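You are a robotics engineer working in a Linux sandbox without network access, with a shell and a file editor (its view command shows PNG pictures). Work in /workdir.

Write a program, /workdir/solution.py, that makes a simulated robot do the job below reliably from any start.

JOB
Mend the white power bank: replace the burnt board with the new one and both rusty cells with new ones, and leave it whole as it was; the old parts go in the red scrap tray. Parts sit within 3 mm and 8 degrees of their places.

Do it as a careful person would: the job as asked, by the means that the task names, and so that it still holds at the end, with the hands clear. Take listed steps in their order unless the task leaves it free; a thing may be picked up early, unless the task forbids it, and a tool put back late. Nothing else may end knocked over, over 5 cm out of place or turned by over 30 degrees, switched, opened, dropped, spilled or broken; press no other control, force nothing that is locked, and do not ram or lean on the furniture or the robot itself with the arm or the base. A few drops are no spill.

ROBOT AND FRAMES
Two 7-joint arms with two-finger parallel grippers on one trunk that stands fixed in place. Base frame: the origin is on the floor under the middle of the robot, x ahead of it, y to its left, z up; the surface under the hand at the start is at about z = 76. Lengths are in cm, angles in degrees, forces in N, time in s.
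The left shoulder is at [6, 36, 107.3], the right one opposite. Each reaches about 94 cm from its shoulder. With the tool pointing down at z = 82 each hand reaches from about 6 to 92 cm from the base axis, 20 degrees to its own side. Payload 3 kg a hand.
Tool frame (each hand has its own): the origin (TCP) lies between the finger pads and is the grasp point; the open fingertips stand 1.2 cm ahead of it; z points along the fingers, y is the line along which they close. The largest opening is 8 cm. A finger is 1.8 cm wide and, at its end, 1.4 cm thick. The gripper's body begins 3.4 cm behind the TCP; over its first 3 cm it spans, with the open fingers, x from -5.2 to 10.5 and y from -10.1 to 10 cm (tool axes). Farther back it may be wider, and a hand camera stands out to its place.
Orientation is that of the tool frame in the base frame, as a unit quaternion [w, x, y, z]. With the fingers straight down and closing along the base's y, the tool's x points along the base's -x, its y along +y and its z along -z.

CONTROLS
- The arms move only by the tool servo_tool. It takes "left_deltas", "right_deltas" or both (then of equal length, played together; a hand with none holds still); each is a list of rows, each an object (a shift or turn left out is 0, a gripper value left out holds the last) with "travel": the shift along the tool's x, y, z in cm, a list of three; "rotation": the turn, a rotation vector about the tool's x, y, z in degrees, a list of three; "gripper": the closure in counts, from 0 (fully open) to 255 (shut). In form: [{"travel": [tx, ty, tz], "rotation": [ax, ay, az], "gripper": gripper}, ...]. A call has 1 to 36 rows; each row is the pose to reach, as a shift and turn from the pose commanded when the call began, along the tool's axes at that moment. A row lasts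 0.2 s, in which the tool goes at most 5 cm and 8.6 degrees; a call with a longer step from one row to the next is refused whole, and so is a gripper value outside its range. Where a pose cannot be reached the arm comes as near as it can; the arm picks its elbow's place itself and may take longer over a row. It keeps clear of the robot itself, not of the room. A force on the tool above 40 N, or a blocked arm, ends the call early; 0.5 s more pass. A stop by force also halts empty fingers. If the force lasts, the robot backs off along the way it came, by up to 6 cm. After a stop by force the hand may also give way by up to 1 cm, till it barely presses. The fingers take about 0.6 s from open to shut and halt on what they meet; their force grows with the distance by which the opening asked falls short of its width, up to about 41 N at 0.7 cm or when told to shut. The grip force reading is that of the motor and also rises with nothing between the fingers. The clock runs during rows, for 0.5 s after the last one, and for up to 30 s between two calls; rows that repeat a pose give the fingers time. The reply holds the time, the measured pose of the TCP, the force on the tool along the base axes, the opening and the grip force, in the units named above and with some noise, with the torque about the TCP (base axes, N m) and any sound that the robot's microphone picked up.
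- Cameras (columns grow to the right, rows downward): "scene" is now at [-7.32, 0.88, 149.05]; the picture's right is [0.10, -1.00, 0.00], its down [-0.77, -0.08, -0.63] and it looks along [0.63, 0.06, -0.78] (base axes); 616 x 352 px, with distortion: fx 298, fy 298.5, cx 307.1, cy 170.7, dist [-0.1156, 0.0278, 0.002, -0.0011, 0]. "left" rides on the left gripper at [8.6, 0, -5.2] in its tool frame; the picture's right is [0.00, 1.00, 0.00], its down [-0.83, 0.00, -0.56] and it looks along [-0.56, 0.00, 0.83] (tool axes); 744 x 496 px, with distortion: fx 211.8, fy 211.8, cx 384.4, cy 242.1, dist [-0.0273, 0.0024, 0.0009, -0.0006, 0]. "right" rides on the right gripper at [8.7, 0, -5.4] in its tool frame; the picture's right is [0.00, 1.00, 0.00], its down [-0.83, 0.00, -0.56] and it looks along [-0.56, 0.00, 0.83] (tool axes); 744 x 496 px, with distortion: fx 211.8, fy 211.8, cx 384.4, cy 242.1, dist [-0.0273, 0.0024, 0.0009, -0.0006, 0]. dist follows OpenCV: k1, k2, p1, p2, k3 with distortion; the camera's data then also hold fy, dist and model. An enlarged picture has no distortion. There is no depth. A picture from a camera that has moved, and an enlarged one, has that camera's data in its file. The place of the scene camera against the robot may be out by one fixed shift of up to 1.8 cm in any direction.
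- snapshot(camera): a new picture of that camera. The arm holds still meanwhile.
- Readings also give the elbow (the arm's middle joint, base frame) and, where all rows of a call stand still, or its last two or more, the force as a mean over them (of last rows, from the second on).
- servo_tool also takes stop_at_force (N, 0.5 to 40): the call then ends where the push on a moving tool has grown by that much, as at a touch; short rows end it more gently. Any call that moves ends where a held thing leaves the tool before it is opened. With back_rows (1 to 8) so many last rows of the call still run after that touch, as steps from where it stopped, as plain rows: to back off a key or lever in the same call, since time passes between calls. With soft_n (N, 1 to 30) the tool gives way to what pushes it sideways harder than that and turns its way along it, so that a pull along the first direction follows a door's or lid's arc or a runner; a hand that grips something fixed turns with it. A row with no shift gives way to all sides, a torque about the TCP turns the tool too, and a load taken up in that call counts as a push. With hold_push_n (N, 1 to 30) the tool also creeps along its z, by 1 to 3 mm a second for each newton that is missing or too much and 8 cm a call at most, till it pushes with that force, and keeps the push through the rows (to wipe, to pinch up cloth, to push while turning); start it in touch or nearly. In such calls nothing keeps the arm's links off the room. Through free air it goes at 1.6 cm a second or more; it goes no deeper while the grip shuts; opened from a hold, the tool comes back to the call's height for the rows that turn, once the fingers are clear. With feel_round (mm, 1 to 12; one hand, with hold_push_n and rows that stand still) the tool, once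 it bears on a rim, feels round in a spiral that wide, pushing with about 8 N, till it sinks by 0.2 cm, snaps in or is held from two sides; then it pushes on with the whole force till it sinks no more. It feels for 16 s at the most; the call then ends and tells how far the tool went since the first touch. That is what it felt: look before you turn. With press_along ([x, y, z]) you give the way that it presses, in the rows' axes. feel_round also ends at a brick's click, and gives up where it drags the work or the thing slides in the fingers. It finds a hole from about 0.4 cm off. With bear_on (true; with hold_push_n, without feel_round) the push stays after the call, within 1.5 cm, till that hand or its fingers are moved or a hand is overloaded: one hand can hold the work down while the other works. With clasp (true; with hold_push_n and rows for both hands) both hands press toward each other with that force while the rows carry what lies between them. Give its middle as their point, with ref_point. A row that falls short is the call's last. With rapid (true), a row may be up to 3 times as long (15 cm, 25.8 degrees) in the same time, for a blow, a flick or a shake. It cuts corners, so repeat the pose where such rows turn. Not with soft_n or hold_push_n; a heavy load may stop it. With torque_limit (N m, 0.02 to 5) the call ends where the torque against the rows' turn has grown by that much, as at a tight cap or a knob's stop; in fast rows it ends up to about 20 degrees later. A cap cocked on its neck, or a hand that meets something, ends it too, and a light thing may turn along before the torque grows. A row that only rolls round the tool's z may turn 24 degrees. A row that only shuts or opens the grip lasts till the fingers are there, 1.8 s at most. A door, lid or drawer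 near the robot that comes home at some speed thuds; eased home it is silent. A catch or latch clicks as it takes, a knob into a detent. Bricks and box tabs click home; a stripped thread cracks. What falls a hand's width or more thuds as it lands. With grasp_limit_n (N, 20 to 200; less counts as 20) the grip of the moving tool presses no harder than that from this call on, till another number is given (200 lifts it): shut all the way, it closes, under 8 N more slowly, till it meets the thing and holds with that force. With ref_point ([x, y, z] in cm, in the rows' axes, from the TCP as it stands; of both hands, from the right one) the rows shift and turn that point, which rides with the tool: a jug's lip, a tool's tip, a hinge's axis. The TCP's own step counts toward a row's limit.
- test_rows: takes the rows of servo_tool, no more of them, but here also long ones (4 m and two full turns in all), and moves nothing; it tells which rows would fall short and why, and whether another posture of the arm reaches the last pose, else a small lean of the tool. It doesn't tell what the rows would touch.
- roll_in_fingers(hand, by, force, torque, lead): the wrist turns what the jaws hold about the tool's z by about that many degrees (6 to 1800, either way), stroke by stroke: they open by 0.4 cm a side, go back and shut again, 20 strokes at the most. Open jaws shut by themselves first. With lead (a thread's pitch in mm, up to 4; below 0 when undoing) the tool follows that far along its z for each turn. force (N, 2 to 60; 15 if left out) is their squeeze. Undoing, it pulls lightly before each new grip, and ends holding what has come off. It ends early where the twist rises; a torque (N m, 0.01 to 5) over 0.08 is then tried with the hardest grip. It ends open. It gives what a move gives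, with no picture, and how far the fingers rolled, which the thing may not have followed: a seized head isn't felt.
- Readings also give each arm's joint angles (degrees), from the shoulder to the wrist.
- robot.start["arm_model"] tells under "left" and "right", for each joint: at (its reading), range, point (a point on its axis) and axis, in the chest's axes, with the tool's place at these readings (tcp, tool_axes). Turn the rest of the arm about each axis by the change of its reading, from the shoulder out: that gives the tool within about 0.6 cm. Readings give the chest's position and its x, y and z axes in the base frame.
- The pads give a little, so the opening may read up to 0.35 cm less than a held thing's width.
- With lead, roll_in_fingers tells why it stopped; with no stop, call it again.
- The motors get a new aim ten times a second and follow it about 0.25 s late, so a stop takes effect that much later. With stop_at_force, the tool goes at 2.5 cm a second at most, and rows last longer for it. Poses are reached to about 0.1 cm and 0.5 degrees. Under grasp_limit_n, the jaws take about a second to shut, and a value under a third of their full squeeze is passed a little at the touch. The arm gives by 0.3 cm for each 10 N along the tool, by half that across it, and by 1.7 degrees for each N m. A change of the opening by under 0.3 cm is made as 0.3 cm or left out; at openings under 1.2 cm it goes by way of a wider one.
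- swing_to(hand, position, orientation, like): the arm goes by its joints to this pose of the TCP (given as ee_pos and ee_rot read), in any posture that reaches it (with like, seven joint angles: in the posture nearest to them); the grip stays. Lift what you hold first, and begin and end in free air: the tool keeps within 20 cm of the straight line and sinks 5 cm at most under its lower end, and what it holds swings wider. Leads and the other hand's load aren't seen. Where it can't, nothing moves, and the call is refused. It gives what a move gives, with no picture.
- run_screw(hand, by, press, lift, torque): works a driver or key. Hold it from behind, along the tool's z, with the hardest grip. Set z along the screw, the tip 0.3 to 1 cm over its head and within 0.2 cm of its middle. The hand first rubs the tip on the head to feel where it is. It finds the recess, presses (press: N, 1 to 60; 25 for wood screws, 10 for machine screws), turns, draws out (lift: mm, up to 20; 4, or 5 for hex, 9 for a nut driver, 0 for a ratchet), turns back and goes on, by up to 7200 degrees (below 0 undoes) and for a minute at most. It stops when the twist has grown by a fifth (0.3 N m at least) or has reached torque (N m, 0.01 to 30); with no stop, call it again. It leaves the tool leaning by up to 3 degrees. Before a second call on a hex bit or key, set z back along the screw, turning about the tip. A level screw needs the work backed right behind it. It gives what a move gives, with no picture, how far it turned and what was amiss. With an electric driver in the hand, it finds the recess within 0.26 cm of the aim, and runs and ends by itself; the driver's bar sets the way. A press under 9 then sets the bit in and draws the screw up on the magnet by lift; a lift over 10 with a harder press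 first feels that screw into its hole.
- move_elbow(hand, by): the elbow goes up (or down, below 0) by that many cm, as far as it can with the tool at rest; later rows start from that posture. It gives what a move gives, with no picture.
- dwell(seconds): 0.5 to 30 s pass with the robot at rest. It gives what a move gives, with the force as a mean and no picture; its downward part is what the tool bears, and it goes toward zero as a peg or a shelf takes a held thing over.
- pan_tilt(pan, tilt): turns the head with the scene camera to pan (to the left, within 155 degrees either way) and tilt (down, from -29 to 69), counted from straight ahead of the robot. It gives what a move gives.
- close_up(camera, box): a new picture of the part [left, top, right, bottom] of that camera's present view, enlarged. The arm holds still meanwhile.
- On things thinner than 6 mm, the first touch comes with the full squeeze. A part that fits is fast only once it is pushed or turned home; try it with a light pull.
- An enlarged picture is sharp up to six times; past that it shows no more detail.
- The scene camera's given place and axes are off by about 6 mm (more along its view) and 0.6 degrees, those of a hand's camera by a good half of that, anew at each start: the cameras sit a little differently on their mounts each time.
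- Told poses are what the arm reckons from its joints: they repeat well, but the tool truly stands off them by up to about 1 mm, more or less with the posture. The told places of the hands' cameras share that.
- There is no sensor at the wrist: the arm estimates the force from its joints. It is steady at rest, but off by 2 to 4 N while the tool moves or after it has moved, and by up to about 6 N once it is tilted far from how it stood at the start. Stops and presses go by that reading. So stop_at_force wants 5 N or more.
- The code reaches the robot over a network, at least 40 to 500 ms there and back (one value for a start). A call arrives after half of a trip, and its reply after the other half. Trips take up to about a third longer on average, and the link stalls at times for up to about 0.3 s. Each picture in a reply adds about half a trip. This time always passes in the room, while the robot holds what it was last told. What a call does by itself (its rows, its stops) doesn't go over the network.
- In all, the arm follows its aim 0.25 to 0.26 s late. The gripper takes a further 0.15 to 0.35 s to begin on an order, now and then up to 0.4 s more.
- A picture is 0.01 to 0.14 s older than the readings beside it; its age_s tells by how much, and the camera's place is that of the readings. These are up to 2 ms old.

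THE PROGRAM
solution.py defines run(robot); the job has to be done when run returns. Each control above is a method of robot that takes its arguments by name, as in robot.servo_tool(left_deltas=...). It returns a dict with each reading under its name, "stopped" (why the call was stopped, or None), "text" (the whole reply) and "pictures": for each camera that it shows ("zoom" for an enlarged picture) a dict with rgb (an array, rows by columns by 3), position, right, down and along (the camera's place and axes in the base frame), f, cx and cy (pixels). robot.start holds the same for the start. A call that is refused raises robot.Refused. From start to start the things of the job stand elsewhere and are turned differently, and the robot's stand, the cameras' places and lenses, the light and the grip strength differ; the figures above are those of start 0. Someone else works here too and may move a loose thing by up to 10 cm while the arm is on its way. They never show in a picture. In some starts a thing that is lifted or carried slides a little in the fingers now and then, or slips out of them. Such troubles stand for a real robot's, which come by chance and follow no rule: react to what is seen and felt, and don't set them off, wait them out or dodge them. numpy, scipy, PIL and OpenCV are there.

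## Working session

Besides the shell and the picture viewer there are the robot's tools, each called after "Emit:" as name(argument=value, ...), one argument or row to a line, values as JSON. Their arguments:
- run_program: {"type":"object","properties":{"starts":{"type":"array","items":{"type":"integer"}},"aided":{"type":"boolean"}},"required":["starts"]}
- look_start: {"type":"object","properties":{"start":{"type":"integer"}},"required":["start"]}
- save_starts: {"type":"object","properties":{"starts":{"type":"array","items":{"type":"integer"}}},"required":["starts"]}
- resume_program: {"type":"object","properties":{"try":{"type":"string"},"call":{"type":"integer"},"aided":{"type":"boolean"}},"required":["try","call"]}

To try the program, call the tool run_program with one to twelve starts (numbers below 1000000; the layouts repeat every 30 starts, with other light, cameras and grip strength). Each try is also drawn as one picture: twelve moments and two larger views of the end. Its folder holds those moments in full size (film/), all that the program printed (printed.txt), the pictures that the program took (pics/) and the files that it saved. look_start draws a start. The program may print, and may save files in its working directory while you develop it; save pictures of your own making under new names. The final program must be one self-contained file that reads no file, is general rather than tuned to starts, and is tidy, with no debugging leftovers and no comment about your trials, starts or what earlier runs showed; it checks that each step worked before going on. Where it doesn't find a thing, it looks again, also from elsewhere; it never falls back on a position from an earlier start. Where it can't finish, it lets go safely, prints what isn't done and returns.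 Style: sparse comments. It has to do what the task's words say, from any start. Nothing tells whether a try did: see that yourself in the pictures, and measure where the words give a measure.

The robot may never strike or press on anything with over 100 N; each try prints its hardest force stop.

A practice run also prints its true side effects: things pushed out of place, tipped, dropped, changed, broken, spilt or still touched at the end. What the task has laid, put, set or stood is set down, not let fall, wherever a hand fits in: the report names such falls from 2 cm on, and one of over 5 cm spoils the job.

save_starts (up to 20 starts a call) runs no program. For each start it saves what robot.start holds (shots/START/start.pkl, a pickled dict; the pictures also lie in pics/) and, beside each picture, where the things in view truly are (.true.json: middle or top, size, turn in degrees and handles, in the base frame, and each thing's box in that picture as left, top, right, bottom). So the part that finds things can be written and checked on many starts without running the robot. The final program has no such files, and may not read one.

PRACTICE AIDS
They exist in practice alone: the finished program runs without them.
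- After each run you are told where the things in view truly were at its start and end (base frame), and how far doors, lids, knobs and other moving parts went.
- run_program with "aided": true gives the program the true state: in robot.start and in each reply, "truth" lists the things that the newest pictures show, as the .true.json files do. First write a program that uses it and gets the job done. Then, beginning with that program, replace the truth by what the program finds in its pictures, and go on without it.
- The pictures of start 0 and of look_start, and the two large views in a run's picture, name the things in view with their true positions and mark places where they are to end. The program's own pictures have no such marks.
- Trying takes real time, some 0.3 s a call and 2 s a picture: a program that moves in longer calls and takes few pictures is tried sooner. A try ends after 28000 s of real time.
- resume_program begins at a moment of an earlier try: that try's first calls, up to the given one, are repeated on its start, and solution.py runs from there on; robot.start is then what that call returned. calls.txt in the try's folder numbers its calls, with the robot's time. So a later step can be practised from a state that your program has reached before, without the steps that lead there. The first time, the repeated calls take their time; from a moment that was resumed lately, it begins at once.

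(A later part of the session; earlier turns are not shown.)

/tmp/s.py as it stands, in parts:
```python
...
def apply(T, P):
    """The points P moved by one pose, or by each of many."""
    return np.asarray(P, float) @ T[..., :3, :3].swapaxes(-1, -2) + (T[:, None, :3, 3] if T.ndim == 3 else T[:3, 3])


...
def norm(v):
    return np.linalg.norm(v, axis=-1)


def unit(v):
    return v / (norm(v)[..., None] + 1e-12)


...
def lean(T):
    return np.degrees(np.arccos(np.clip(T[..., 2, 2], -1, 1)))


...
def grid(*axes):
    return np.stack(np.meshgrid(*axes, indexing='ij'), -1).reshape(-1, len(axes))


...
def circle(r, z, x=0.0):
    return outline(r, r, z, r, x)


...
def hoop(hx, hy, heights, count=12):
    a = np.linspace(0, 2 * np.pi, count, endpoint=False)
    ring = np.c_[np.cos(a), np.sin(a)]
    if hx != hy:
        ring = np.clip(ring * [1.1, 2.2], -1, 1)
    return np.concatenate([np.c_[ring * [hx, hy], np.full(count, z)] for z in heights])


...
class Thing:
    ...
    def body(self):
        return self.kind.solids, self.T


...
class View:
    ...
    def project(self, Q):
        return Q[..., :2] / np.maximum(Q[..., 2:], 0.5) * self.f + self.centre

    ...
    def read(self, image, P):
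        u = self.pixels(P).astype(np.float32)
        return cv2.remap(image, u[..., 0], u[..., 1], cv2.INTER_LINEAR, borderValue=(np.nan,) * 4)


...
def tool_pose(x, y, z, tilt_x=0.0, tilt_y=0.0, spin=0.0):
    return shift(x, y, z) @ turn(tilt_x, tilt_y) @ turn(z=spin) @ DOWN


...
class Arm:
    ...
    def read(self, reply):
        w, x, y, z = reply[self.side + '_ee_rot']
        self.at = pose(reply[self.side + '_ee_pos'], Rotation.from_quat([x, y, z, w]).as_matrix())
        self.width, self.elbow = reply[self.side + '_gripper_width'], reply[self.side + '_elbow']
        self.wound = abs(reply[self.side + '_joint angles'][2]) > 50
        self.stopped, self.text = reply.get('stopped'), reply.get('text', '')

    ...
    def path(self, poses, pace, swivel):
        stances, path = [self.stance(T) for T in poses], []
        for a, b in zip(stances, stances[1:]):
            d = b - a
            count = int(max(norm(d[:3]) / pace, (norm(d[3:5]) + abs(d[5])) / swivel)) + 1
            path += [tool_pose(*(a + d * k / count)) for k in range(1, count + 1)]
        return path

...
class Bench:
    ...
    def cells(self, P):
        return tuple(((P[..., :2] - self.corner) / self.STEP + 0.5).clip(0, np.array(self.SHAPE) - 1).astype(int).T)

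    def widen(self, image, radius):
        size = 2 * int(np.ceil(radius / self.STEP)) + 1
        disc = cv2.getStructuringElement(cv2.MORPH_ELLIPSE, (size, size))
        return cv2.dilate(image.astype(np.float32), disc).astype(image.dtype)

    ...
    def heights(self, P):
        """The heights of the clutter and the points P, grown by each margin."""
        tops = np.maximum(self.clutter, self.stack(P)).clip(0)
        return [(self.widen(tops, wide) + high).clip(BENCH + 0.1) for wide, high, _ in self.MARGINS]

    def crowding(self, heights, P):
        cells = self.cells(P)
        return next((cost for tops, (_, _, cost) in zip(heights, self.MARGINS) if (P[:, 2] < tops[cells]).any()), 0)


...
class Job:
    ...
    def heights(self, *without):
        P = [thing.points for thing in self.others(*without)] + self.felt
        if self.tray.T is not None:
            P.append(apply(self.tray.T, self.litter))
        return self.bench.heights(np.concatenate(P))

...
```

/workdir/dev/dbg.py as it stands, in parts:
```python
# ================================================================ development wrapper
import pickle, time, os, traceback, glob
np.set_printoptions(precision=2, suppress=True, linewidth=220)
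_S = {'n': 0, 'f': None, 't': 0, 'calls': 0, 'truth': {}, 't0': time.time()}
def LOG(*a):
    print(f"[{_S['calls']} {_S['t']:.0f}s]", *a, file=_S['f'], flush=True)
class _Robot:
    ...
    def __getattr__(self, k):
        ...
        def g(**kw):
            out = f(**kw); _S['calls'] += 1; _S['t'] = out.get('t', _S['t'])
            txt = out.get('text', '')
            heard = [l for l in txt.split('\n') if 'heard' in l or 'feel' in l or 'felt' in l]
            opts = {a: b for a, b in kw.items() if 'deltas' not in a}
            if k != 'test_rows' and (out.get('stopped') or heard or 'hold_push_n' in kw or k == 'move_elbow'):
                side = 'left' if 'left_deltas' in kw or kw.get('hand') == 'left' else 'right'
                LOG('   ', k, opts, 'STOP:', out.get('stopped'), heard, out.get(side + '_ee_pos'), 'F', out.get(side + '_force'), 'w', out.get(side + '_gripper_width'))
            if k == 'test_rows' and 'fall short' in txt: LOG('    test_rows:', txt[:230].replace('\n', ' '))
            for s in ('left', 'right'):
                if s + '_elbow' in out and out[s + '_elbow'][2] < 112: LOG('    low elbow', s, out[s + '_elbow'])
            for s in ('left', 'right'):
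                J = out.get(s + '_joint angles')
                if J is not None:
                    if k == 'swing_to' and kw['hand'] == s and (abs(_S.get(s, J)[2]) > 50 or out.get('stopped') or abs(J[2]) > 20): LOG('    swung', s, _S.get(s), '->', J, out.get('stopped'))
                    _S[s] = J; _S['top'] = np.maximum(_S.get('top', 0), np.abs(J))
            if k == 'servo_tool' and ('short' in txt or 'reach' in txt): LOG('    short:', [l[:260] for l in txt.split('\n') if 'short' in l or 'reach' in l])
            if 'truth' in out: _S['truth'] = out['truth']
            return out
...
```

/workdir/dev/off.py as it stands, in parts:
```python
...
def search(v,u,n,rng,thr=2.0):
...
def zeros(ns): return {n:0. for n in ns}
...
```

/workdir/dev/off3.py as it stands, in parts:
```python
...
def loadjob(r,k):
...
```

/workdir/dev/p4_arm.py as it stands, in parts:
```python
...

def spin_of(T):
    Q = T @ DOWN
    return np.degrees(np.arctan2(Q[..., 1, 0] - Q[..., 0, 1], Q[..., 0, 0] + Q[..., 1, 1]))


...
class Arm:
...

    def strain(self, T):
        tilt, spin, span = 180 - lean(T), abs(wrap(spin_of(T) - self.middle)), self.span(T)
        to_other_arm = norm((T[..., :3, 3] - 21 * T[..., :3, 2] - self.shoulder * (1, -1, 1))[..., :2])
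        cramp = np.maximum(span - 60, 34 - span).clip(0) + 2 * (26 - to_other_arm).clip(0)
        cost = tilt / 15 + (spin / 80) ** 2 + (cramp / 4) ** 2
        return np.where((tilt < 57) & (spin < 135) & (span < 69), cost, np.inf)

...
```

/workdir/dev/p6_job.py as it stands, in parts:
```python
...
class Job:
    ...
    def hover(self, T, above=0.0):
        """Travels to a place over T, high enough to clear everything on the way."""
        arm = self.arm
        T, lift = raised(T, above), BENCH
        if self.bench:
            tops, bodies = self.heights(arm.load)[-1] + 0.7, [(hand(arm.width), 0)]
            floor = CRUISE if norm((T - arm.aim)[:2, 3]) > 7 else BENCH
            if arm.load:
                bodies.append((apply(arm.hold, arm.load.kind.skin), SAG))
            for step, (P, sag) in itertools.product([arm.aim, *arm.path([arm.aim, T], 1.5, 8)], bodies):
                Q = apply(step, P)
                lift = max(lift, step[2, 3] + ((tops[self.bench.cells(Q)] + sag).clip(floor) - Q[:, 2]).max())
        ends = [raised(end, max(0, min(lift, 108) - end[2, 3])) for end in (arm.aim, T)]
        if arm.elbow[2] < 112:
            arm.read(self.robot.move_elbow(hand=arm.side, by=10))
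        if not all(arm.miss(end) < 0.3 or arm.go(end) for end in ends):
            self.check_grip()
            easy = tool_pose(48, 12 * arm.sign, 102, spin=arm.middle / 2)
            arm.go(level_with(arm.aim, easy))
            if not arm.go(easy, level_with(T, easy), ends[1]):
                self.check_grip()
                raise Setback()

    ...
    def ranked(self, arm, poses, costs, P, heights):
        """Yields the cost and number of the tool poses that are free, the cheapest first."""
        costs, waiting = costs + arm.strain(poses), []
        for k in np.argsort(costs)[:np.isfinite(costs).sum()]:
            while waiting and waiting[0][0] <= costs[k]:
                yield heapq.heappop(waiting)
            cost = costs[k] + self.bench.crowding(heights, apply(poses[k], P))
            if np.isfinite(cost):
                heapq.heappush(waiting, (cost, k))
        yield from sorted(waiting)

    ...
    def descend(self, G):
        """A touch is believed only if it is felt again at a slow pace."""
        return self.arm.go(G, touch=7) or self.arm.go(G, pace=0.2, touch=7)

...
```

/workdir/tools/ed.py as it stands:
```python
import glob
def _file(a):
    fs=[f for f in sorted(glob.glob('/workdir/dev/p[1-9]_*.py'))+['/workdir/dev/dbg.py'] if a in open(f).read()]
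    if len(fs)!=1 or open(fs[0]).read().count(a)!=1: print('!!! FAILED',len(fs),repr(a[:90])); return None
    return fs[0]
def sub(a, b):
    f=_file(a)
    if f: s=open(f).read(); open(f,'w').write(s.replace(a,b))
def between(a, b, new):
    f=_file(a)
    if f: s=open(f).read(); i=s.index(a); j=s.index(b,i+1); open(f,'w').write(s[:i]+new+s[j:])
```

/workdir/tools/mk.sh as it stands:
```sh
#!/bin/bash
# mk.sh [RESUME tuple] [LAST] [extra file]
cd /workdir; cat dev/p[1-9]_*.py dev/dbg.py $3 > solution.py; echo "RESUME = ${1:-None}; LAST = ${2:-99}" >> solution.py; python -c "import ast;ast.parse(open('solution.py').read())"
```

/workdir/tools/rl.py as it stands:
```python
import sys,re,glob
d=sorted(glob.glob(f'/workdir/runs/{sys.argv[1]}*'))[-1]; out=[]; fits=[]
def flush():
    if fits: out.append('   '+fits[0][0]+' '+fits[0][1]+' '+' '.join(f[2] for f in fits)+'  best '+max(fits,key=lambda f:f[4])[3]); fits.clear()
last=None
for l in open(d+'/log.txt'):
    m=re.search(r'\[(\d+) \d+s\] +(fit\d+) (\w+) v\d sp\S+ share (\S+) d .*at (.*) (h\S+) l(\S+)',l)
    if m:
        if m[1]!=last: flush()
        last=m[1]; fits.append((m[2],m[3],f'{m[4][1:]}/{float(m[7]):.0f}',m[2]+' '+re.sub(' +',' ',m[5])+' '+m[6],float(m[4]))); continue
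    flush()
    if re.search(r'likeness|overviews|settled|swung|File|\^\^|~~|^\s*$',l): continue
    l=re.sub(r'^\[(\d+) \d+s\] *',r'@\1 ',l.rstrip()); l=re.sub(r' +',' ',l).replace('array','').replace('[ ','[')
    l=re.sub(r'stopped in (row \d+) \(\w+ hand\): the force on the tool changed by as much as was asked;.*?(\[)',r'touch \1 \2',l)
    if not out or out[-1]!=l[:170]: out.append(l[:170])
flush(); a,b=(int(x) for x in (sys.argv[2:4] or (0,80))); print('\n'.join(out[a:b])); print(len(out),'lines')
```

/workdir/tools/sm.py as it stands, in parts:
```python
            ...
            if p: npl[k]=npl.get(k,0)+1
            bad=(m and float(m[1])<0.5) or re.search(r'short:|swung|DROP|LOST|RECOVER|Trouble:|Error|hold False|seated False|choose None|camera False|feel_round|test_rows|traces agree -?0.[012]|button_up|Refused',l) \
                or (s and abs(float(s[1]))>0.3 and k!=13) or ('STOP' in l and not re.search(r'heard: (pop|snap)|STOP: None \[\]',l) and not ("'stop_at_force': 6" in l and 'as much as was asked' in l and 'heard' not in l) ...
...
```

Emit:
resume_program(
  try="048_start1068",
  call=220,
)

```text
start 1068: the program ran to its end; ended at 434 s after 5 calls; force stops 0; side effects: pb cell2 is still touched; pb shell is still touched; picture: runs/049_start1068/film.png
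truly, at the start (base frame, cm): green cell middle [37.7, -9.7, 79.2], turned 145.0 degrees; green cell middle [42.2, -11.7, 76.9], turned 92.0 degrees; new board middle [61.8, -7.6, 76.6], turned 107.0 degrees; white outer shell middle [50.0, 11.0, 83.5], turned -90.0 degrees; burnt board middle [50.0, 11.0, 86.4], turned -90.0 degrees; scrap top [50.0, 29.5, 76.4], turned -90.0 degrees; new parts stand middle [50.0, -4.7, 76.7], turned -90.0 degrees; warming plate dial middle [68.0, 35.8, 79.1], turned to -90.0 degrees (shut -90.0, open 90.0); red scrap tray middle [50.0, 29.5, 77.2], turned -90.0 degrees; warming plate key middle [68.6, 30.2, 79.3], slid to -0.0 (shut 0.0, open 0.2); blue bench vice middle [50.9, 11.0, 78.0], turned -90.0 degrees; warming plate middle [75.3, 38.0, 79.7], turned -90.0 degrees; alcohol dish middle [69.0, -13.0, 84.4], slid to -0.0 (shut 0.0, open 0.7); cell charger key middle [70.2, 14.7, 78.6], slid to -0.0 (shut 0.0, open 0.2); alcohol dispenser middle [69.0, -13.0, 79.7], turned 90.0 degrees; glue tin lid middle [69.0, -3.0, 77.7], turned 90.0 degrees
truly, at the end (base frame, cm): green cell middle [50.1, 14.2, 82.0], turned 124.0 degrees; green cell middle [38.4, -19.0, 80.6], turned 103.0 degrees; orange cell spacer middle [54.1, -22.9, 76.7], turned -90.0 degrees; new board middle [61.8, -7.6, 76.6], turned 107.0 degrees; white outer shell middle [36.2, 6.8, 79.9], turned -91.0 degrees; burnt board middle [50.0, 31.6, 77.0], turned 0.0 degrees; rusty cell middle [48.8, 25.3, 77.3], turned 90.0 degrees; rusty cell middle [49.5, 34.4, 77.3], turned 90.0 degrees; scrap top [50.0, 29.6, 76.4], turned -90.0 degrees; new parts stand middle [50.0, -4.7, 76.7], turned -90.0 degrees; alcohol dish middle [69.0, -13.0, 84.4], slid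 to -0.0 (shut 0.0, open 0.7); alcohol dispenser middle [69.0, -13.0, 79.7], turned 90.0 degrees; blue bench vice middle [50.9, 11.0, 78.0], turned -90.0 degrees; glue tin lid middle [69.0, -3.0, 77.7], turned 90.0 degrees; tin of ultraviolet glue middle [69.0, -3.0, 77.0], turned 90.0 degrees; blue back cover middle [71.5, -35.1, 76.1], turned -2.0 degrees
truly, parts that move: warming plate dial turns from -90 (shut) to 90 (open) degrees: -90 at the start, -90 to -90 on the way, -90 at the end; warming plate key slides from 0 (shut) to 2 (open) mm: -0 at the start, -0 to -0 on the way, -0 at the end; alcohol dish slides from 0 (shut) to 7 (open) mm: -0 at the start, -0 to -0 on the way, -0 at the end; cell charger key slides from 0 (shut) to 2 (open) mm: -0 at the start, -0 to -0 on the way, -0 at the end; ultraviolet lamp box key slides from 0 (shut) to 2 (open) mm: -0 at the start, -0 to -0 on the way, -0 at the end; screen cleaner spray trigger turns from 0 (shut) to 20 (open) degrees: -0 at the start, -0 to -0 on the way, -0 at the end; flex cable end turns from -100 (shut) to 100 (open) degrees: -0 at the start, -0 to -0 on the way, -0 at the end; ultraviolet box lid turns from 0 (shut) to 100 (open) degrees: -0 at the start, -0 to -0 on the way, -0 at the end
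{'stopped': 'stopped in row 5 (left hand): the arm was blocked (forearm on something outside); the commanded pose is now the measured one', 't': 428.9, 'left_ee_pos': [38.41, -18.28, 83.08], 'left_ee_rot': [0.277, 0.65, 0.655, -0.268], 'left_force': [0.4, -0.8, 1.8], 'left_wrist_torque': [0.12, -0.28, 0.1], 'left_gripper_width': 1.73, 'left_finger_force': 33.0, 'left_joint angles': [-4.7, 64.4, 53.3, 111.7, -111.6, 4.3, 39.0], 'left_elbow': [37.11, 31.91, 116.49], 'right_ee_pos': [41.98, -48.01, 107.04], 'right_ee_rot': [0.001, 0.002, 1.0, 0.0], 'right_force': [-0.1, 0.9, 0.1], 'right_wrist_torque': [-0.17, 0.11, 0.01], 'right_gripper_width': 4.01, 'right_finger_force': 0.1, 'right_joint angles': [-7.5, -30.3, -10.2, 148.4, -5.8, 61.6, -13.4], 'right_elbow': [-3.09, -36.3, 138.69], "left joints allow a turn about the tool's z of": [310.0, -100.0], 'the left forearm leant on something, up to 46 N': '', 'chest position': [-0.02, -0.0, 107.29], 'chest axes': [[1.0, 0.0, 0.0002], [0.0, 1.0, -0.0001], [-0.0002, 0.0001, 1.0]], 'head pan, tilt': [10.2, 53.0], 'hardest press of base, trunk or arm so far': '46 N', 'stops so far': 2, 'stopped in row 5 (left hand)': 'the arm was blocked (forearm on something outside); the commanded pose is now the measured one'}
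t: 428.9
left_ee_pos: [38.41, -18.28, 83.08]
left_ee_rot: [0.277, 0.65, 0.655, -0.268]
left_force: [0.4, -0.8, 1.8]
left_wrist_torque: [0.12, -0.28, 0.1]
left_gripper_width: 1.73
left_finger_force: 33.0
left_joint angles: [-4.7, 64.4, 53.3, 111.7, -111.6, 4.3, 39.0]
left_elbow: [37.11, 31.91, 116.49]
right_ee_pos: [41.98, -48.01, 107.04]
right_ee_rot: [0.001, 0.002, 1.0, 0.0]
right_force: [-0.1, 0.9, 0.1]
right_wrist_torque: [-0.17, 0.11, 0.01]
right_gripper_width: 4.01
right_finger_force: 0.1
right_joint angles: [-7.5, -30.3, -10.2, 148.4, -5.8, 61.6, -13.4]
right_elbow: [-3.09, -36.3, 138.69]
left joints allow a turn about the tool's z of: [310.0, -100.0]
the left forearm leant on something, up to 46 N
chest position: [-0.02, -0.0, 107.29]
chest axes: [[1.0, 0.0, 0.0002], [0.0, 1.0, -0.0001], [-0.0002, 0.0001, 1.0]]
head pan, tilt: [10.2, 53.0]
hardest press of base, trunk or arm so far: 46 N
stops so far: 2
stopped in row 5 (left hand): the arm was blocked (forearm on something outside); the commanded pose is now the measured one
```

```bash
cd /workdir && ls runs/049_start1068/pics runs/049_start1068/film; python - <<'EOF'
import pickle,numpy as np
from scipy.spatial.transform import Rotation as R
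np.set_printoptions(precision=2,suppress=True)
s=pickle.load(open('shots/0/start.pkl','rb')); m=s['arm_model']['left']
print(m)
EOF
```

```text
runs/049_start1068/film:
00_0s.png
01_22s.png
02_47s.png
03_93s.png
04_122s.png
05_147s.png
06_192s.png
07_228s.png
08_287s.png
09_336s.png
10_422s.png
11_434s.png

runs/049_start1068/pics:
258_scene.json
258_scene.png
260_scene.json
260_scene.png
261_right.json
261_right.png
{'at': [4.15, 1.68, -1.04, 119.22, 0.06, 59.09, 3.07], 'range': [[-164.0, 164.0], [-99.0, 99.0], [-164.0, 164.0], [6.0, 174.0], [-164.0, 164.0], [-33.0, 179.0], [-209.0, 119.0]], 'point': [[6.0, 36.0, 0.0], [6.0, 36.0, 0.0], [6.92, 35.93, 31.59], [15.16, 35.48, 31.34], [52.29, 33.47, 18.7], [52.29, 33.47, 18.7], [61.08, 32.99, 8.01]], 'axis': [[0.0, 0.0, -1.0], [0.0724, 0.9974, 0.0], [-0.0292, 0.0021, -0.9996], [0.0544, 0.9985, 0.0005], [-0.8568, 0.0464, 0.5135], [0.0539, 0.9986, -0.0003], [-0.0001, 0.0003, 1.0]], 'slides': [False, False, False, False, False, False, False], 'tcp': [61.08, 32.99, -1.99], 'tool_axes': [[-1.0, 0.0003, -0.0001], [0.0003, 1.0, -0.0003], [0.0001, -0.0003, -1.0]]}
```

View /workdir/runs/049_start1068/film.png

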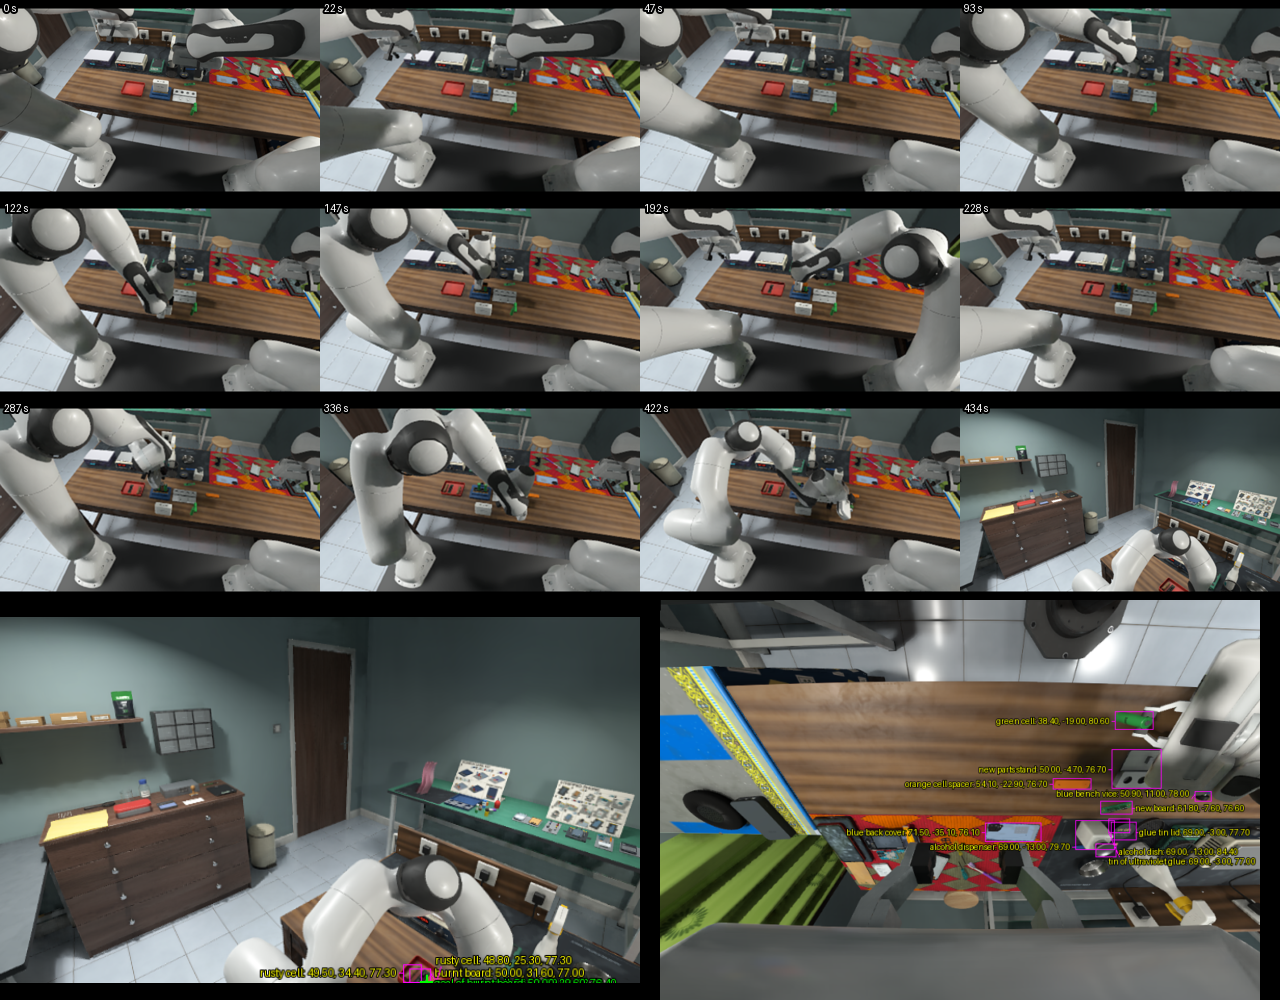

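```bash
cd /workdir && cat > dev/fk.py <<'EOF'
import pickle,numpy as np
from scipy.spatial.transform import Rotation as R
np.set_printoptions(precision=2,suppress=True,linewidth=200)
M=pickle.load(open('/workdir/shots/0/start.pkl','rb'))['arm_model']
def fk(side,q):
    m=M[side]; T=np.eye(4); out=[]
    for p,a,q0,qq in zip(m['point'],m['axis'],m['at'],q):
        p,a=np.array(p),np.array(a); out.append((T[:3,:3]@p+T[:3,3]+[0,0,107.3],T[:3,:3]@a))
        r=R.from_rotvec(a*np.radians(qq-q0)).as_matrix(); S=np.eye(4); S[:3,:3]=r; S[:3,3]=p-r@p; T=T@S
    return out,T[:3,:3]@m['tcp']+T[:3,3]+[0,0,107.3],T[:3,:3]@np.array(m['tool_axes']).T
if __name__=='__main__':
    J,tcp,A=fk('left',[-4.7,64.4,53.3,111.7,-111.6,4.3,39.0])
    for p,a in J: print(p,a)
    print(tcp,A.T)
    print(M['right']['axis'],M['right']['range'])
EOF
python dev/fk.py; python - <<'EOF'
import cv2
im=cv2.imread('/workdir/runs/049_start1068/pics/258_scene.png'); cv2.imwrite('/workdir/pics/m.png',cv2.resize(im[60:300,140:500],None,fx=2.5,fy=2.5,interpolation=cv2.INTER_CUBIC))
EOF
```

```text
[  6.   36.  107.3] [ 0.  0. -1.]
[  6.   36.  107.3] [-0.08  1.    0.  ]
[ 34.4   38.33 120.96] [-0.9  -0.07 -0.43]
[ 37.06  31.91 116.51] [ 0.3   0.62 -0.72]
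[43.7   1.3  92.81] [0.03 0.75 0.66]
[43.7   1.3  92.81] [ 0.78 -0.43  0.45]
[ 38.33 -11.18  90.1 ] [-0.01  0.71  0.7 ]
[ 38.49 -18.28  83.07] [[-0.    0.7  -0.71]
 [ 1.    0.01  0.01]
 [ 0.01 -0.71 -0.7 ]]
[[0.0, 0.0, 1.0], [-0.1978, 0.9802, 0.0], [0.1888, 0.0381, 0.9813], [-0.2766, 0.9609, 0.0159], [0.8427, 0.2505, -0.4765], [-0.2849, 0.9586, 0.0], [-0.0004, -0.0001, -1.0]] [[-164.0, 164.0], [-99.0, 99.0], [-164.0, 164.0], [6.0, 174.0], [-164.0, 164.0], [-33.0, 179.0], [-209.0, 119.0]]
```

View /workdir/pics/m.png

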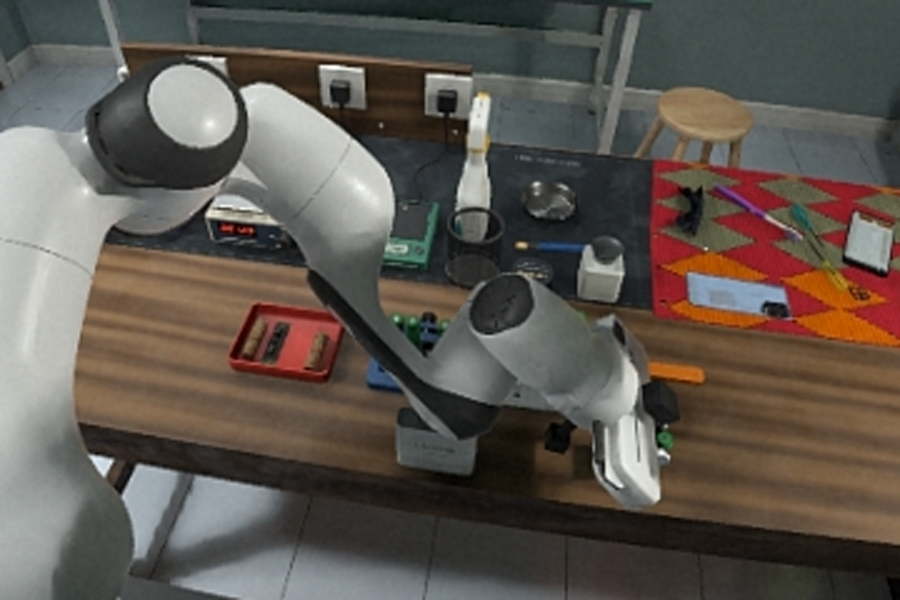

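```bash
cd /workdir && cat > dev/t28.py <<'EOF'
exec(open('/workdir/dev/off3.py').read()); exec(open('/workdir/dev/fk.py').read().split("if __name__")[0])
def spheres(side,q):
    J,tcp,A=fk(side,q); W=J[4][0]; b=-A[:,2]; O=tcp+21*b; u=unit(W-O); v=np.cross(b,u)*(1 if side=='left' else -1); f=J[4][1]*np.sign(J[4][1]@(J[3][0]-W))
    return [(W,5.5),(W+8.5*v,5.5),(W+7.5*v+12*f,4.5),(W+2*v+24*f,6.5)]
ims=[]
s=pickle.load(open('/workdir/shots/0/start.pkl','rb')); V=View(s['pictures']['scene'])
p=json.load(open('/workdir/runs/049_start1068/pics/258_scene.json')); p['rgb']=cv2.imread('/workdir/runs/049_start1068/pics/258_scene.png')[:,:,::-1]; p.setdefault('f',p.get('fx'))
for V,arms in ((V,[(k,s[k+'_joint angles']) for k in ('left','right')]),(View(p),[('left',[-4.7,64.4,53.3,111.7,-111.6,4.3,39.0])])):
    im=cv2.resize(V.rgb[:,:,::-1],None,fx=1.6,fy=1.6)
    for side,q in arms:
        for c,r in spheres(side,q):
            Q=apply(inv(V.T),c); cv2.circle(im,tuple((1.6*V.project(Q)).astype(int).tolist()),int(1.6*V.f*r/Q[2]),(255,0,255),1)
    ims.append(im[:420])
cv2.imwrite('/workdir/pics/m.png',np.vstack(ims))
EOF
python dev/t28.py
```

```text
(no output)
```

View /workdir/pics/m.png

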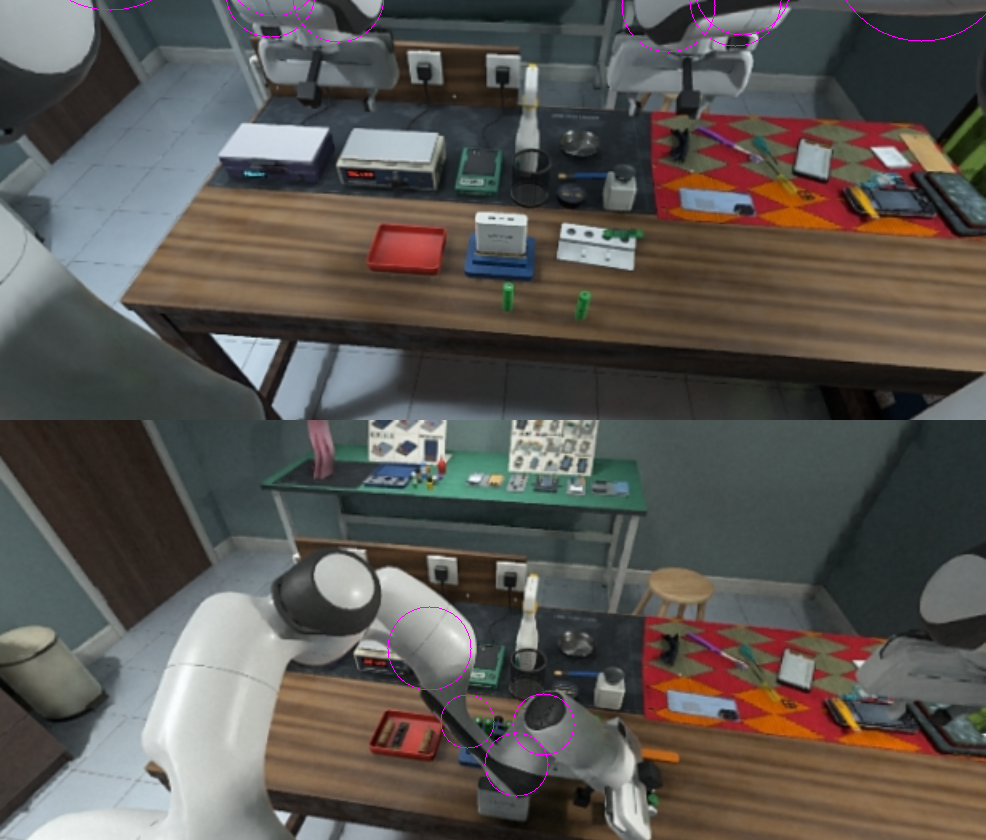

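```bash
cd /workdir && cat > dev/t29.py <<'EOF'
exec(open('/workdir/dev/off3.py').read())
import re
np.set_printoptions(precision=1,suppress=True,linewidth=200)
def wrist(arm,T,swivel):
    back=-T[:3,2]; O=T[:3,3]+21*back; W=O
    for _ in range(4):
        s=arm.shoulder-W; d=norm(s); s=s/d; up=unit(np.array([0,0,1.])-s*s[2]); out=np.cross(up,s)*-arm.sign
        a=np.arccos(np.clip((39.3**2+d*d-32.7**2)/(2*39.3*d),-1,1))+np.radians(12); p=np.radians(swivel)
        f=np.cos(a)*s+np.sin(a)*(np.cos(p)*up+np.sin(p)*out)
        E=W+38.4*f; u=unit((E-O)-back*((E-O)@back)); W=O+8.8*u
    v=np.cross(back,u)*arm.sign
    return np.array([W,W+8.5*v,W+7.5*v+12*f,W+2*v+24*f]),E
if __name__=='__main__':
  for d in sorted(glob.glob('/workdir/runs/0[234][458]_start10*')):
    r=os.path.basename(d); k=0; side=None
    for l in open(d+'/log.txt'):
        m=re.search(r'STEP (\d+)',l)
        if m: k=int(m[1]); continue
        m=re.search(r'plan .* (left|right) \(.*\) \[(.*)\]',l); c=re.search(r'choose \(array\(\[(.*)\]\)',l)
        if m: side=m[1]; st=np.array(m[2].split(),float)
        elif c: st=np.array(c[1].split(','),float)
        else: continue
        if norm(st[3:5])<25: continue
        job=loadjob(r,k); arm=job.arms[side=='left']; T=tool_pose(*st)
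        tops=np.maximum(job.bench.widen(job.heights()[0],3),BENCH); out=[]
        for sw in (-60,-30,0,30,60):
            P,E=wrist(arm,T,sw); out.append((P[:,2]-5.5-tops[job.bench.cells(P)]).min())
        if min(out)<5: print(r[9:],k,side,'take' if m else 'put ',st.round().astype(int),np.array(out))
EOF
python dev/t29.py | awk '{print}' | cut -c1-120 | head -70
```

```text
1052 9 left take [  43  -22   78    0  -45 -180] [2.5 7.7 9.9 9.9 9. ]
1068 9 left take [  40  -12   78    2  -44 -178] [ 2.7 10.6 12.2 11.8 10.7]
1068 9 left put  [ 38 -18  82 -45   0 -90] [17.  18.3 19.5 20.8 -1.1]
1068 9 left put  [ 38 -10  82 -39 -22 -60] [15.3 18.4 21.1  5.7  0.8]
1073 6 left put  [ 58  24  80 -10 -39 -14] [14.5 17.3 13.1  4.7  6.5]
```

```bash
cd /workdir && python - <<'EOF'
exec(open('tools/ed.py').read())
sub('''    def strain(self, T):''','''    def body(self, T, P):
        """The points P of a tool at T, and the underside of the wrist and forearm in every likely posture."""
        if lean(T) > 160:
            return apply(T, P)
        inward = np.c_[np.cos(POSTURES[:, 0]), np.sin(POSTURES[:, 0])] @ T[:3, :2].T
        wrist, side = T[:3, 3] - 21 * T[:3, 2] + 8.8 * inward, self.sign * np.cross(inward, T[:3, 2])
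        span, chord = norm(self.shoulder - wrist)[:, None], unit(self.shoulder - wrist)
        out = unit(np.cross(chord, (0, 0, 1)))
        bulge = np.cos(POSTURES[:, 1:]) * np.cross(out, chord) + np.sin(POSTURES[:, 1:]) * out * self.sign
        bend = np.arccos(((476 + span ** 2) / (78.6 * span)).clip(-1, 1)) + 0.21
        forearm = np.cos(bend) * chord + np.sin(bend) * bulge
        jointed = (abs((forearm * side).sum(1)) < 0.13) & ((forearm * inward).sum(1) > -0.55)
        middles = np.array([wrist, wrist + 8.5 * side, wrist + 7.5 * side + 12 * forearm])[:, jointed]
        return np.r_[apply(T, P), (middles[..., None, :] + BOWL).reshape(-1, 3)]

    def strain(self, T):''')
sub('''def spin_of(T):''','''POSTURES = np.radians(grid(range(0, 360, 15), range(-30, 76, 15)))  # wrist round the tool, elbow round the arm
BOWL = np.r_[hoop(2, 2, (-5.3,), 6), hoop(4.5, 4.5, (-3.5,), 12)]


def spin_of(T):''')
sub("cost = costs[k] + self.bench.crowding(heights, apply(poses[k], P))","cost = costs[k] + self.bench.crowding(heights, arm.body(poses[k], P))")
sub("                Q = apply(step, P)\n","                Q = arm.body(step, P)\n")
sub('''        return self.arm.go(G, touch=7) or self.arm.go(G, pace=0.2, touch=7)''','''        arm = self.arm
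        return arm.go(G, touch=7) or 'blocked' not in (arm.stopped or '') and arm.go(G, pace=0.2, touch=7)''')
EOF
cat > dev/t30.py <<'EOF'
exec(open('/workdir/dev/off3.py').read())
import re,collections
np.set_printoptions(precision=1,suppress=True,linewidth=200)
job=loadjob('048_start1068',9); arm=job.arms[1]
T=tool_pose(38.4,-18.3,83.1,-45,0,-90); Q=arm.body(T,np.zeros((0,3))); print(len(Q),Q[Q[:,2].argmin()],Q[norm(Q-[36,6,83.7]).argmin()])
t=time.time(); [arm.body(T,PALM) for _ in range(100)]; print((time.time()-t)*10,'ms')
n=collections.Counter()
for d in sorted(glob.glob('/workdir/runs/0[234][4568]_start*')):
    r=os.path.basename(d); k=0; side=None
    if not os.path.exists(d+'/state09.pkl') or r[:3] in ('036','038','044','045','046'): continue
    for l in open(d+'/log.txt'):
        m=re.search(r'STEP (\d+)',l)
        if m: k=int(m[1]); continue
        m=re.search(r'plan .* (left|right) \(.*\) \[(.*)\]',l); c=re.search(r'choose \(array\(\[(.*)\]\)',l)
        if m: side=m[1]; st=np.array(m[2].split(),float)
        elif c: st=np.array(c[1].split(','),float)
        else: continue
        if norm(st[3:5])<20: continue
        try: job=loadjob(r,k)
        except Exception: continue
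        arm=job.arms[side=='left']; T=tool_pose(*st); H=job.heights(); Q=arm.body(T,np.zeros((0,3)))
        c=job.bench.crowding(H,Q); n[k,c]+=1; gap=(Q[:,2]-H[0][job.bench.cells(Q)]).min() if len(Q) else -99
        if c or gap<1: print(r[9:],k,side,'take' if m else 'put ',st.round().astype(int),c,len(Q),round(gap,1))
print(sorted(n.items()))
EOF
python dev/t30.py | cut -c1-220 | head -50
```

```text
3564 [40.6  5.2 84. ] [36.4  6.7 84.3]
0.8142495155334473 ms
1068 9 left put  [ 38 -18  82 -45   0 -90] inf 3348 -1.1
1068 9 left put  [ 38 -10  82 -39 -22 -60] 4 810 1.4
[((6, 0), 101), ((7, 0), 96), ((8, 0), 4), ((9, 0), 5), ((9, 4), 1), ((9, inf), 1), ((11, 0), 4)]
```

```bash
cd /workdir && python - <<'EOF'
exec(open('tools/ed.py').read())
sub("BOWL = np.r_[hoop(2, 2, (-5.3,), 6), hoop(4.5, 4.5, (-3.5,), 12)]","BOWL = np.r_[hoop(2.5, 2.5, (-6,), 6), hoop(5, 5, (-4,), 12)]")
sub("            if 'truth' in out:","""            odd = [l for l in txt.split('\\n') if re.search('leant|hardest press|touch|bump|knock', l) and l != _S.get('odd')]
            if odd: _S['odd'] = odd[-1]; LOG('    ODD', odd)
            if 'truth' in out:""")
sub("import pickle, time, os, traceback, glob","import pickle, time, os, traceback, glob, re")
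s=open('tools/sm.py').read().replace("short:|swung|","short:|ODD|"); open('tools/sm.py','w').write(s)
EOF
tools/mk.sh "('048_start1068',9)" 9
```

```text
(no output)
```

Emit:
resume_program(
  try="048_start1068",
  call=189,
)

```text
start 1068: the program ran to its end; ended at 515 s after 70 calls; force stops 0; side effects: none; picture: runs/050_start1068/film.png
truly, at the start (base frame, cm): green cell middle [37.7, -9.7, 79.2], turned 145.0 degrees; green cell middle [42.2, -11.7, 76.9], turned 92.0 degrees; new board middle [61.8, -7.6, 76.6], turned 107.0 degrees; white outer shell middle [50.0, 11.0, 83.5], turned -90.0 degrees; burnt board middle [50.0, 11.0, 86.4], turned -90.0 degrees; scrap top [50.0, 29.5, 76.4], turned -90.0 degrees; new parts stand middle [50.0, -4.7, 76.7], turned -90.0 degrees; warming plate dial middle [68.0, 35.8, 79.1], turned to -90.0 degrees (shut -90.0, open 90.0); red scrap tray middle [50.0, 29.5, 77.2], turned -90.0 degrees; warming plate key middle [68.6, 30.2, 79.3], slid to -0.0 (shut 0.0, open 0.2); blue bench vice middle [50.9, 11.0, 78.0], turned -90.0 degrees; warming plate middle [75.3, 38.0, 79.7], turned -90.0 degrees; alcohol dish middle [69.0, -13.0, 84.4], slid to -0.0 (shut 0.0, open 0.7); cell charger key middle [70.2, 14.7, 78.6], slid to -0.0 (shut 0.0, open 0.2); alcohol dispenser middle [69.0, -13.0, 79.7], turned 90.0 degrees; glue tin lid middle [69.0, -3.0, 77.7], turned 90.0 degrees
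truly, at the end (base frame, cm): green cell middle [50.1, 14.2, 82.0], turned 124.0 degrees; green cell middle [50.0, 12.1, 82.0], turned -90.0 degrees; green cell middle [50.0, 9.9, 82.0], turned 120.0 degrees; green cell middle [50.0, 7.9, 82.0], turned -90.0 degrees; orange cell spacer middle [54.1, -22.9, 76.7], turned -90.0 degrees; new board middle [61.8, -7.6, 76.6], turned 107.0 degrees; white outer shell middle [36.0, 7.0, 79.8], turned -90.0 degrees; burnt board middle [50.0, 31.6, 77.0], turned 0.0 degrees; rusty cell middle [48.8, 25.3, 77.3], turned 90.0 degrees; rusty cell middle [49.5, 34.4, 77.3], turned 90.0 degrees; scrap top [50.0, 29.6, 76.4], turned -90.0 degrees; red scrap tray middle [50.0, 29.6, 77.2], turned -90.0 degrees; warming plate dial middle [68.0, 35.8, 79.1], turned to -90.0 degrees (shut -90.0, open 90.0); warming plate key middle [68.6, 30.2, 79.3], slid to -0.0 (shut 0.0, open 0.2); flex cable end middle [68.5, -66.0, 77.9], turned to -0.0 degrees (shut -100.0, open 100.0); warming plate middle [75.3, 38.0, 79.7], turned -90.0 degrees
truly, parts that move: warming plate dial turns from -90 (shut) to 90 (open) degrees: -90 at the start, -90 to -90 on the way, -90 at the end; warming plate key slides from 0 (shut) to 2 (open) mm: -0 at the start, -0 to -0 on the way, -0 at the end; alcohol dish slides from 0 (shut) to 7 (open) mm: -0 at the start, -0 to -0 on the way, -0 at the end; cell charger key slides from 0 (shut) to 2 (open) mm: -0 at the start, -0 to -0 on the way, -0 at the end; ultraviolet lamp box key slides from 0 (shut) to 2 (open) mm: -0 at the start, -0 to -0 on the way, -0 at the end; screen cleaner spray trigger turns from 0 (shut) to 20 (open) degrees: -0 at the start, -0 to -0 on the way, -0 at the end; flex cable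 end turns from -100 (shut) to 100 (open) degrees: -0 at the start, -0 to -0 on the way, -0 at the end; ultraviolet box lid turns from 0 (shut) to 100 (open) degrees: -0 at the start, -0 to -0 on the way, -0 at the end
The power bank is mended and the old parts are in the scrap tray.
```

```bash
cd /workdir && python tools/rl.py 050 0 110 | grep -v "^   fit" | cut -c1-150
```

```text
@189 STEP 9 fitting the second new cell (real 607s)
@195 button_up False [-10.52 -0.48 -5.32]
@195 plan new cell right None None
@200 plan new cell left (([-0. , -5.7, -45. , 0. ]), 1.75, 0.0) [39.71 -11.79 77.55 1.54 -45.25 -178.06]
@209 jaws 0 -> 1.72 [39.79 -11.83 77.79]
@210 picked new cell w 1.72 hold [-0.57 0. 0.61 0. 0.24 0. ]
@212 hold True [-0.58 0.03 0.62 -0.14 0.29 0.27] w 1.72
@213 test_rows: left hand would fall short: row 3, 4 (row 3: joint 5, 6 at its end (1 is at the shoulder); short by 12.8 cm and 26.0 degrees; another 
@214 choose (([37.54, -24.26, 81.72, -39.31, -22.51, -59.78]), 'lean 0')
@218 hold True [-0.59 0.03 0.63 -0.18 0.22 0.32] w 1.72
@221 servo_tool {'stop_at_force': 6} STOP: touch row 10 [] [37.49, -24.21, 81.78] F [2.3, -0.9, 2.4] w 1.72
@221 lower short 0.05 [-0.01 -0.02 -0.07 0.21 -0.14 0.12]
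@229 plan new cell left (([-0., -5., 0., 0.]), 1.75, 0.0) [37.96 -25.04 81.03 -0.15 -0.19 -75.64]
@236 jaws 0 -> 1.75 [37.85 -24.87 81.06]
@237 picked new cell w 1.75 hold [-0.07 0. 0.02 0. -0.02 0. ]
@238 choose (([49.97, 10. , 83.85, 0.3 , -0.09, -90.07]), 'lean 0')
@241 hold True [-0.1 0. 0.02 -0.08 0.04 -0.01] w 1.75
@244 hold True [-0.1 -0. 0.02 -0.02 -0.01 -0. ] w 1.75
@247 hold True [-0.1 -0. 0.01 -0.01 0.01 0. ] w 1.75
@252 servo_tool {'stop_at_force': 6} STOP: touch row 19 [] [49.97, 9.97, 83.84] F [1.4, -0.1, 2.1] w 1.75
@252 lower short 0.01 [-0.04 -0. -0.01 0. -0.24 0.02]
@255 seated True 0.8648623853211009 [-0.01 -0. 0.01 0.02 -0.1 -0.05]
@255 STEP 14 clearing the hands (real 881s)
@257 END [127.9 62.2 123.4 151.8 133.7 84.6 93.8]
37 lines
```

```bash
cd /workdir && for d in runs/02[4-8]_* runs/03[45]_* runs/048_*; do echo -n "${d#runs/???_start}:$(grep -o 'traces agree .*' $d/log.txt | cut -d' ' -f3 | tr '\n' ',') "; done; echo; tools/mk.sh
```

```text
63:0.41, 64:0.46, 65:-0.44, 66:-0.39, 67:-0.51, 68:0.40, 84:0.24, 89:0.48, 84: 101:0.45, 102:-0.50, 103:-0.40, 104:-0.48, 105: 106: 107: 110:-0.41, 111:0.40, 112: 90: 99: 113: 115: 116:0.52, 120: 129:0.46,0.45, 135:0.48,0.44, 137: 142: 1020:-0.43, 1036:-0.47, 1037:-0.22, 1042:0.47, 1043:0.48, 1045:0.51, 1047:0.47,0.43,0.45, 1048:0.42, 1050:-0.35,-0.51, 1051:0.47,0.42, 1052:0.48,0.49, 1053:0.38,0.39, 1054:-0.41,-0.47, 1055:-0.48,-0.43, 1056:0.42,0.49, 1057:0.48,0.39, 1058:0.54,0.50, 1059:0.44,0.47, 1060:-0.43,-0.44, 1061:0.36,0.45, 1062:-0.45,-0.47, 1063:-0.42,-0.46, 1064:-0.49,-0.48, 1065:0.39,0.48, 1066:0.47,0.48, 1067:-0.46,-0.46, 1068:0.08,0.52, 1069:-0.49,-0.45, 1070:0.41,0.42, 1071:-0.48,-0.50, 1072:0.45,0.47, 1073:-0.44,-0.45, grep: runs/025_start84/log.txt: No such file or directory
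```

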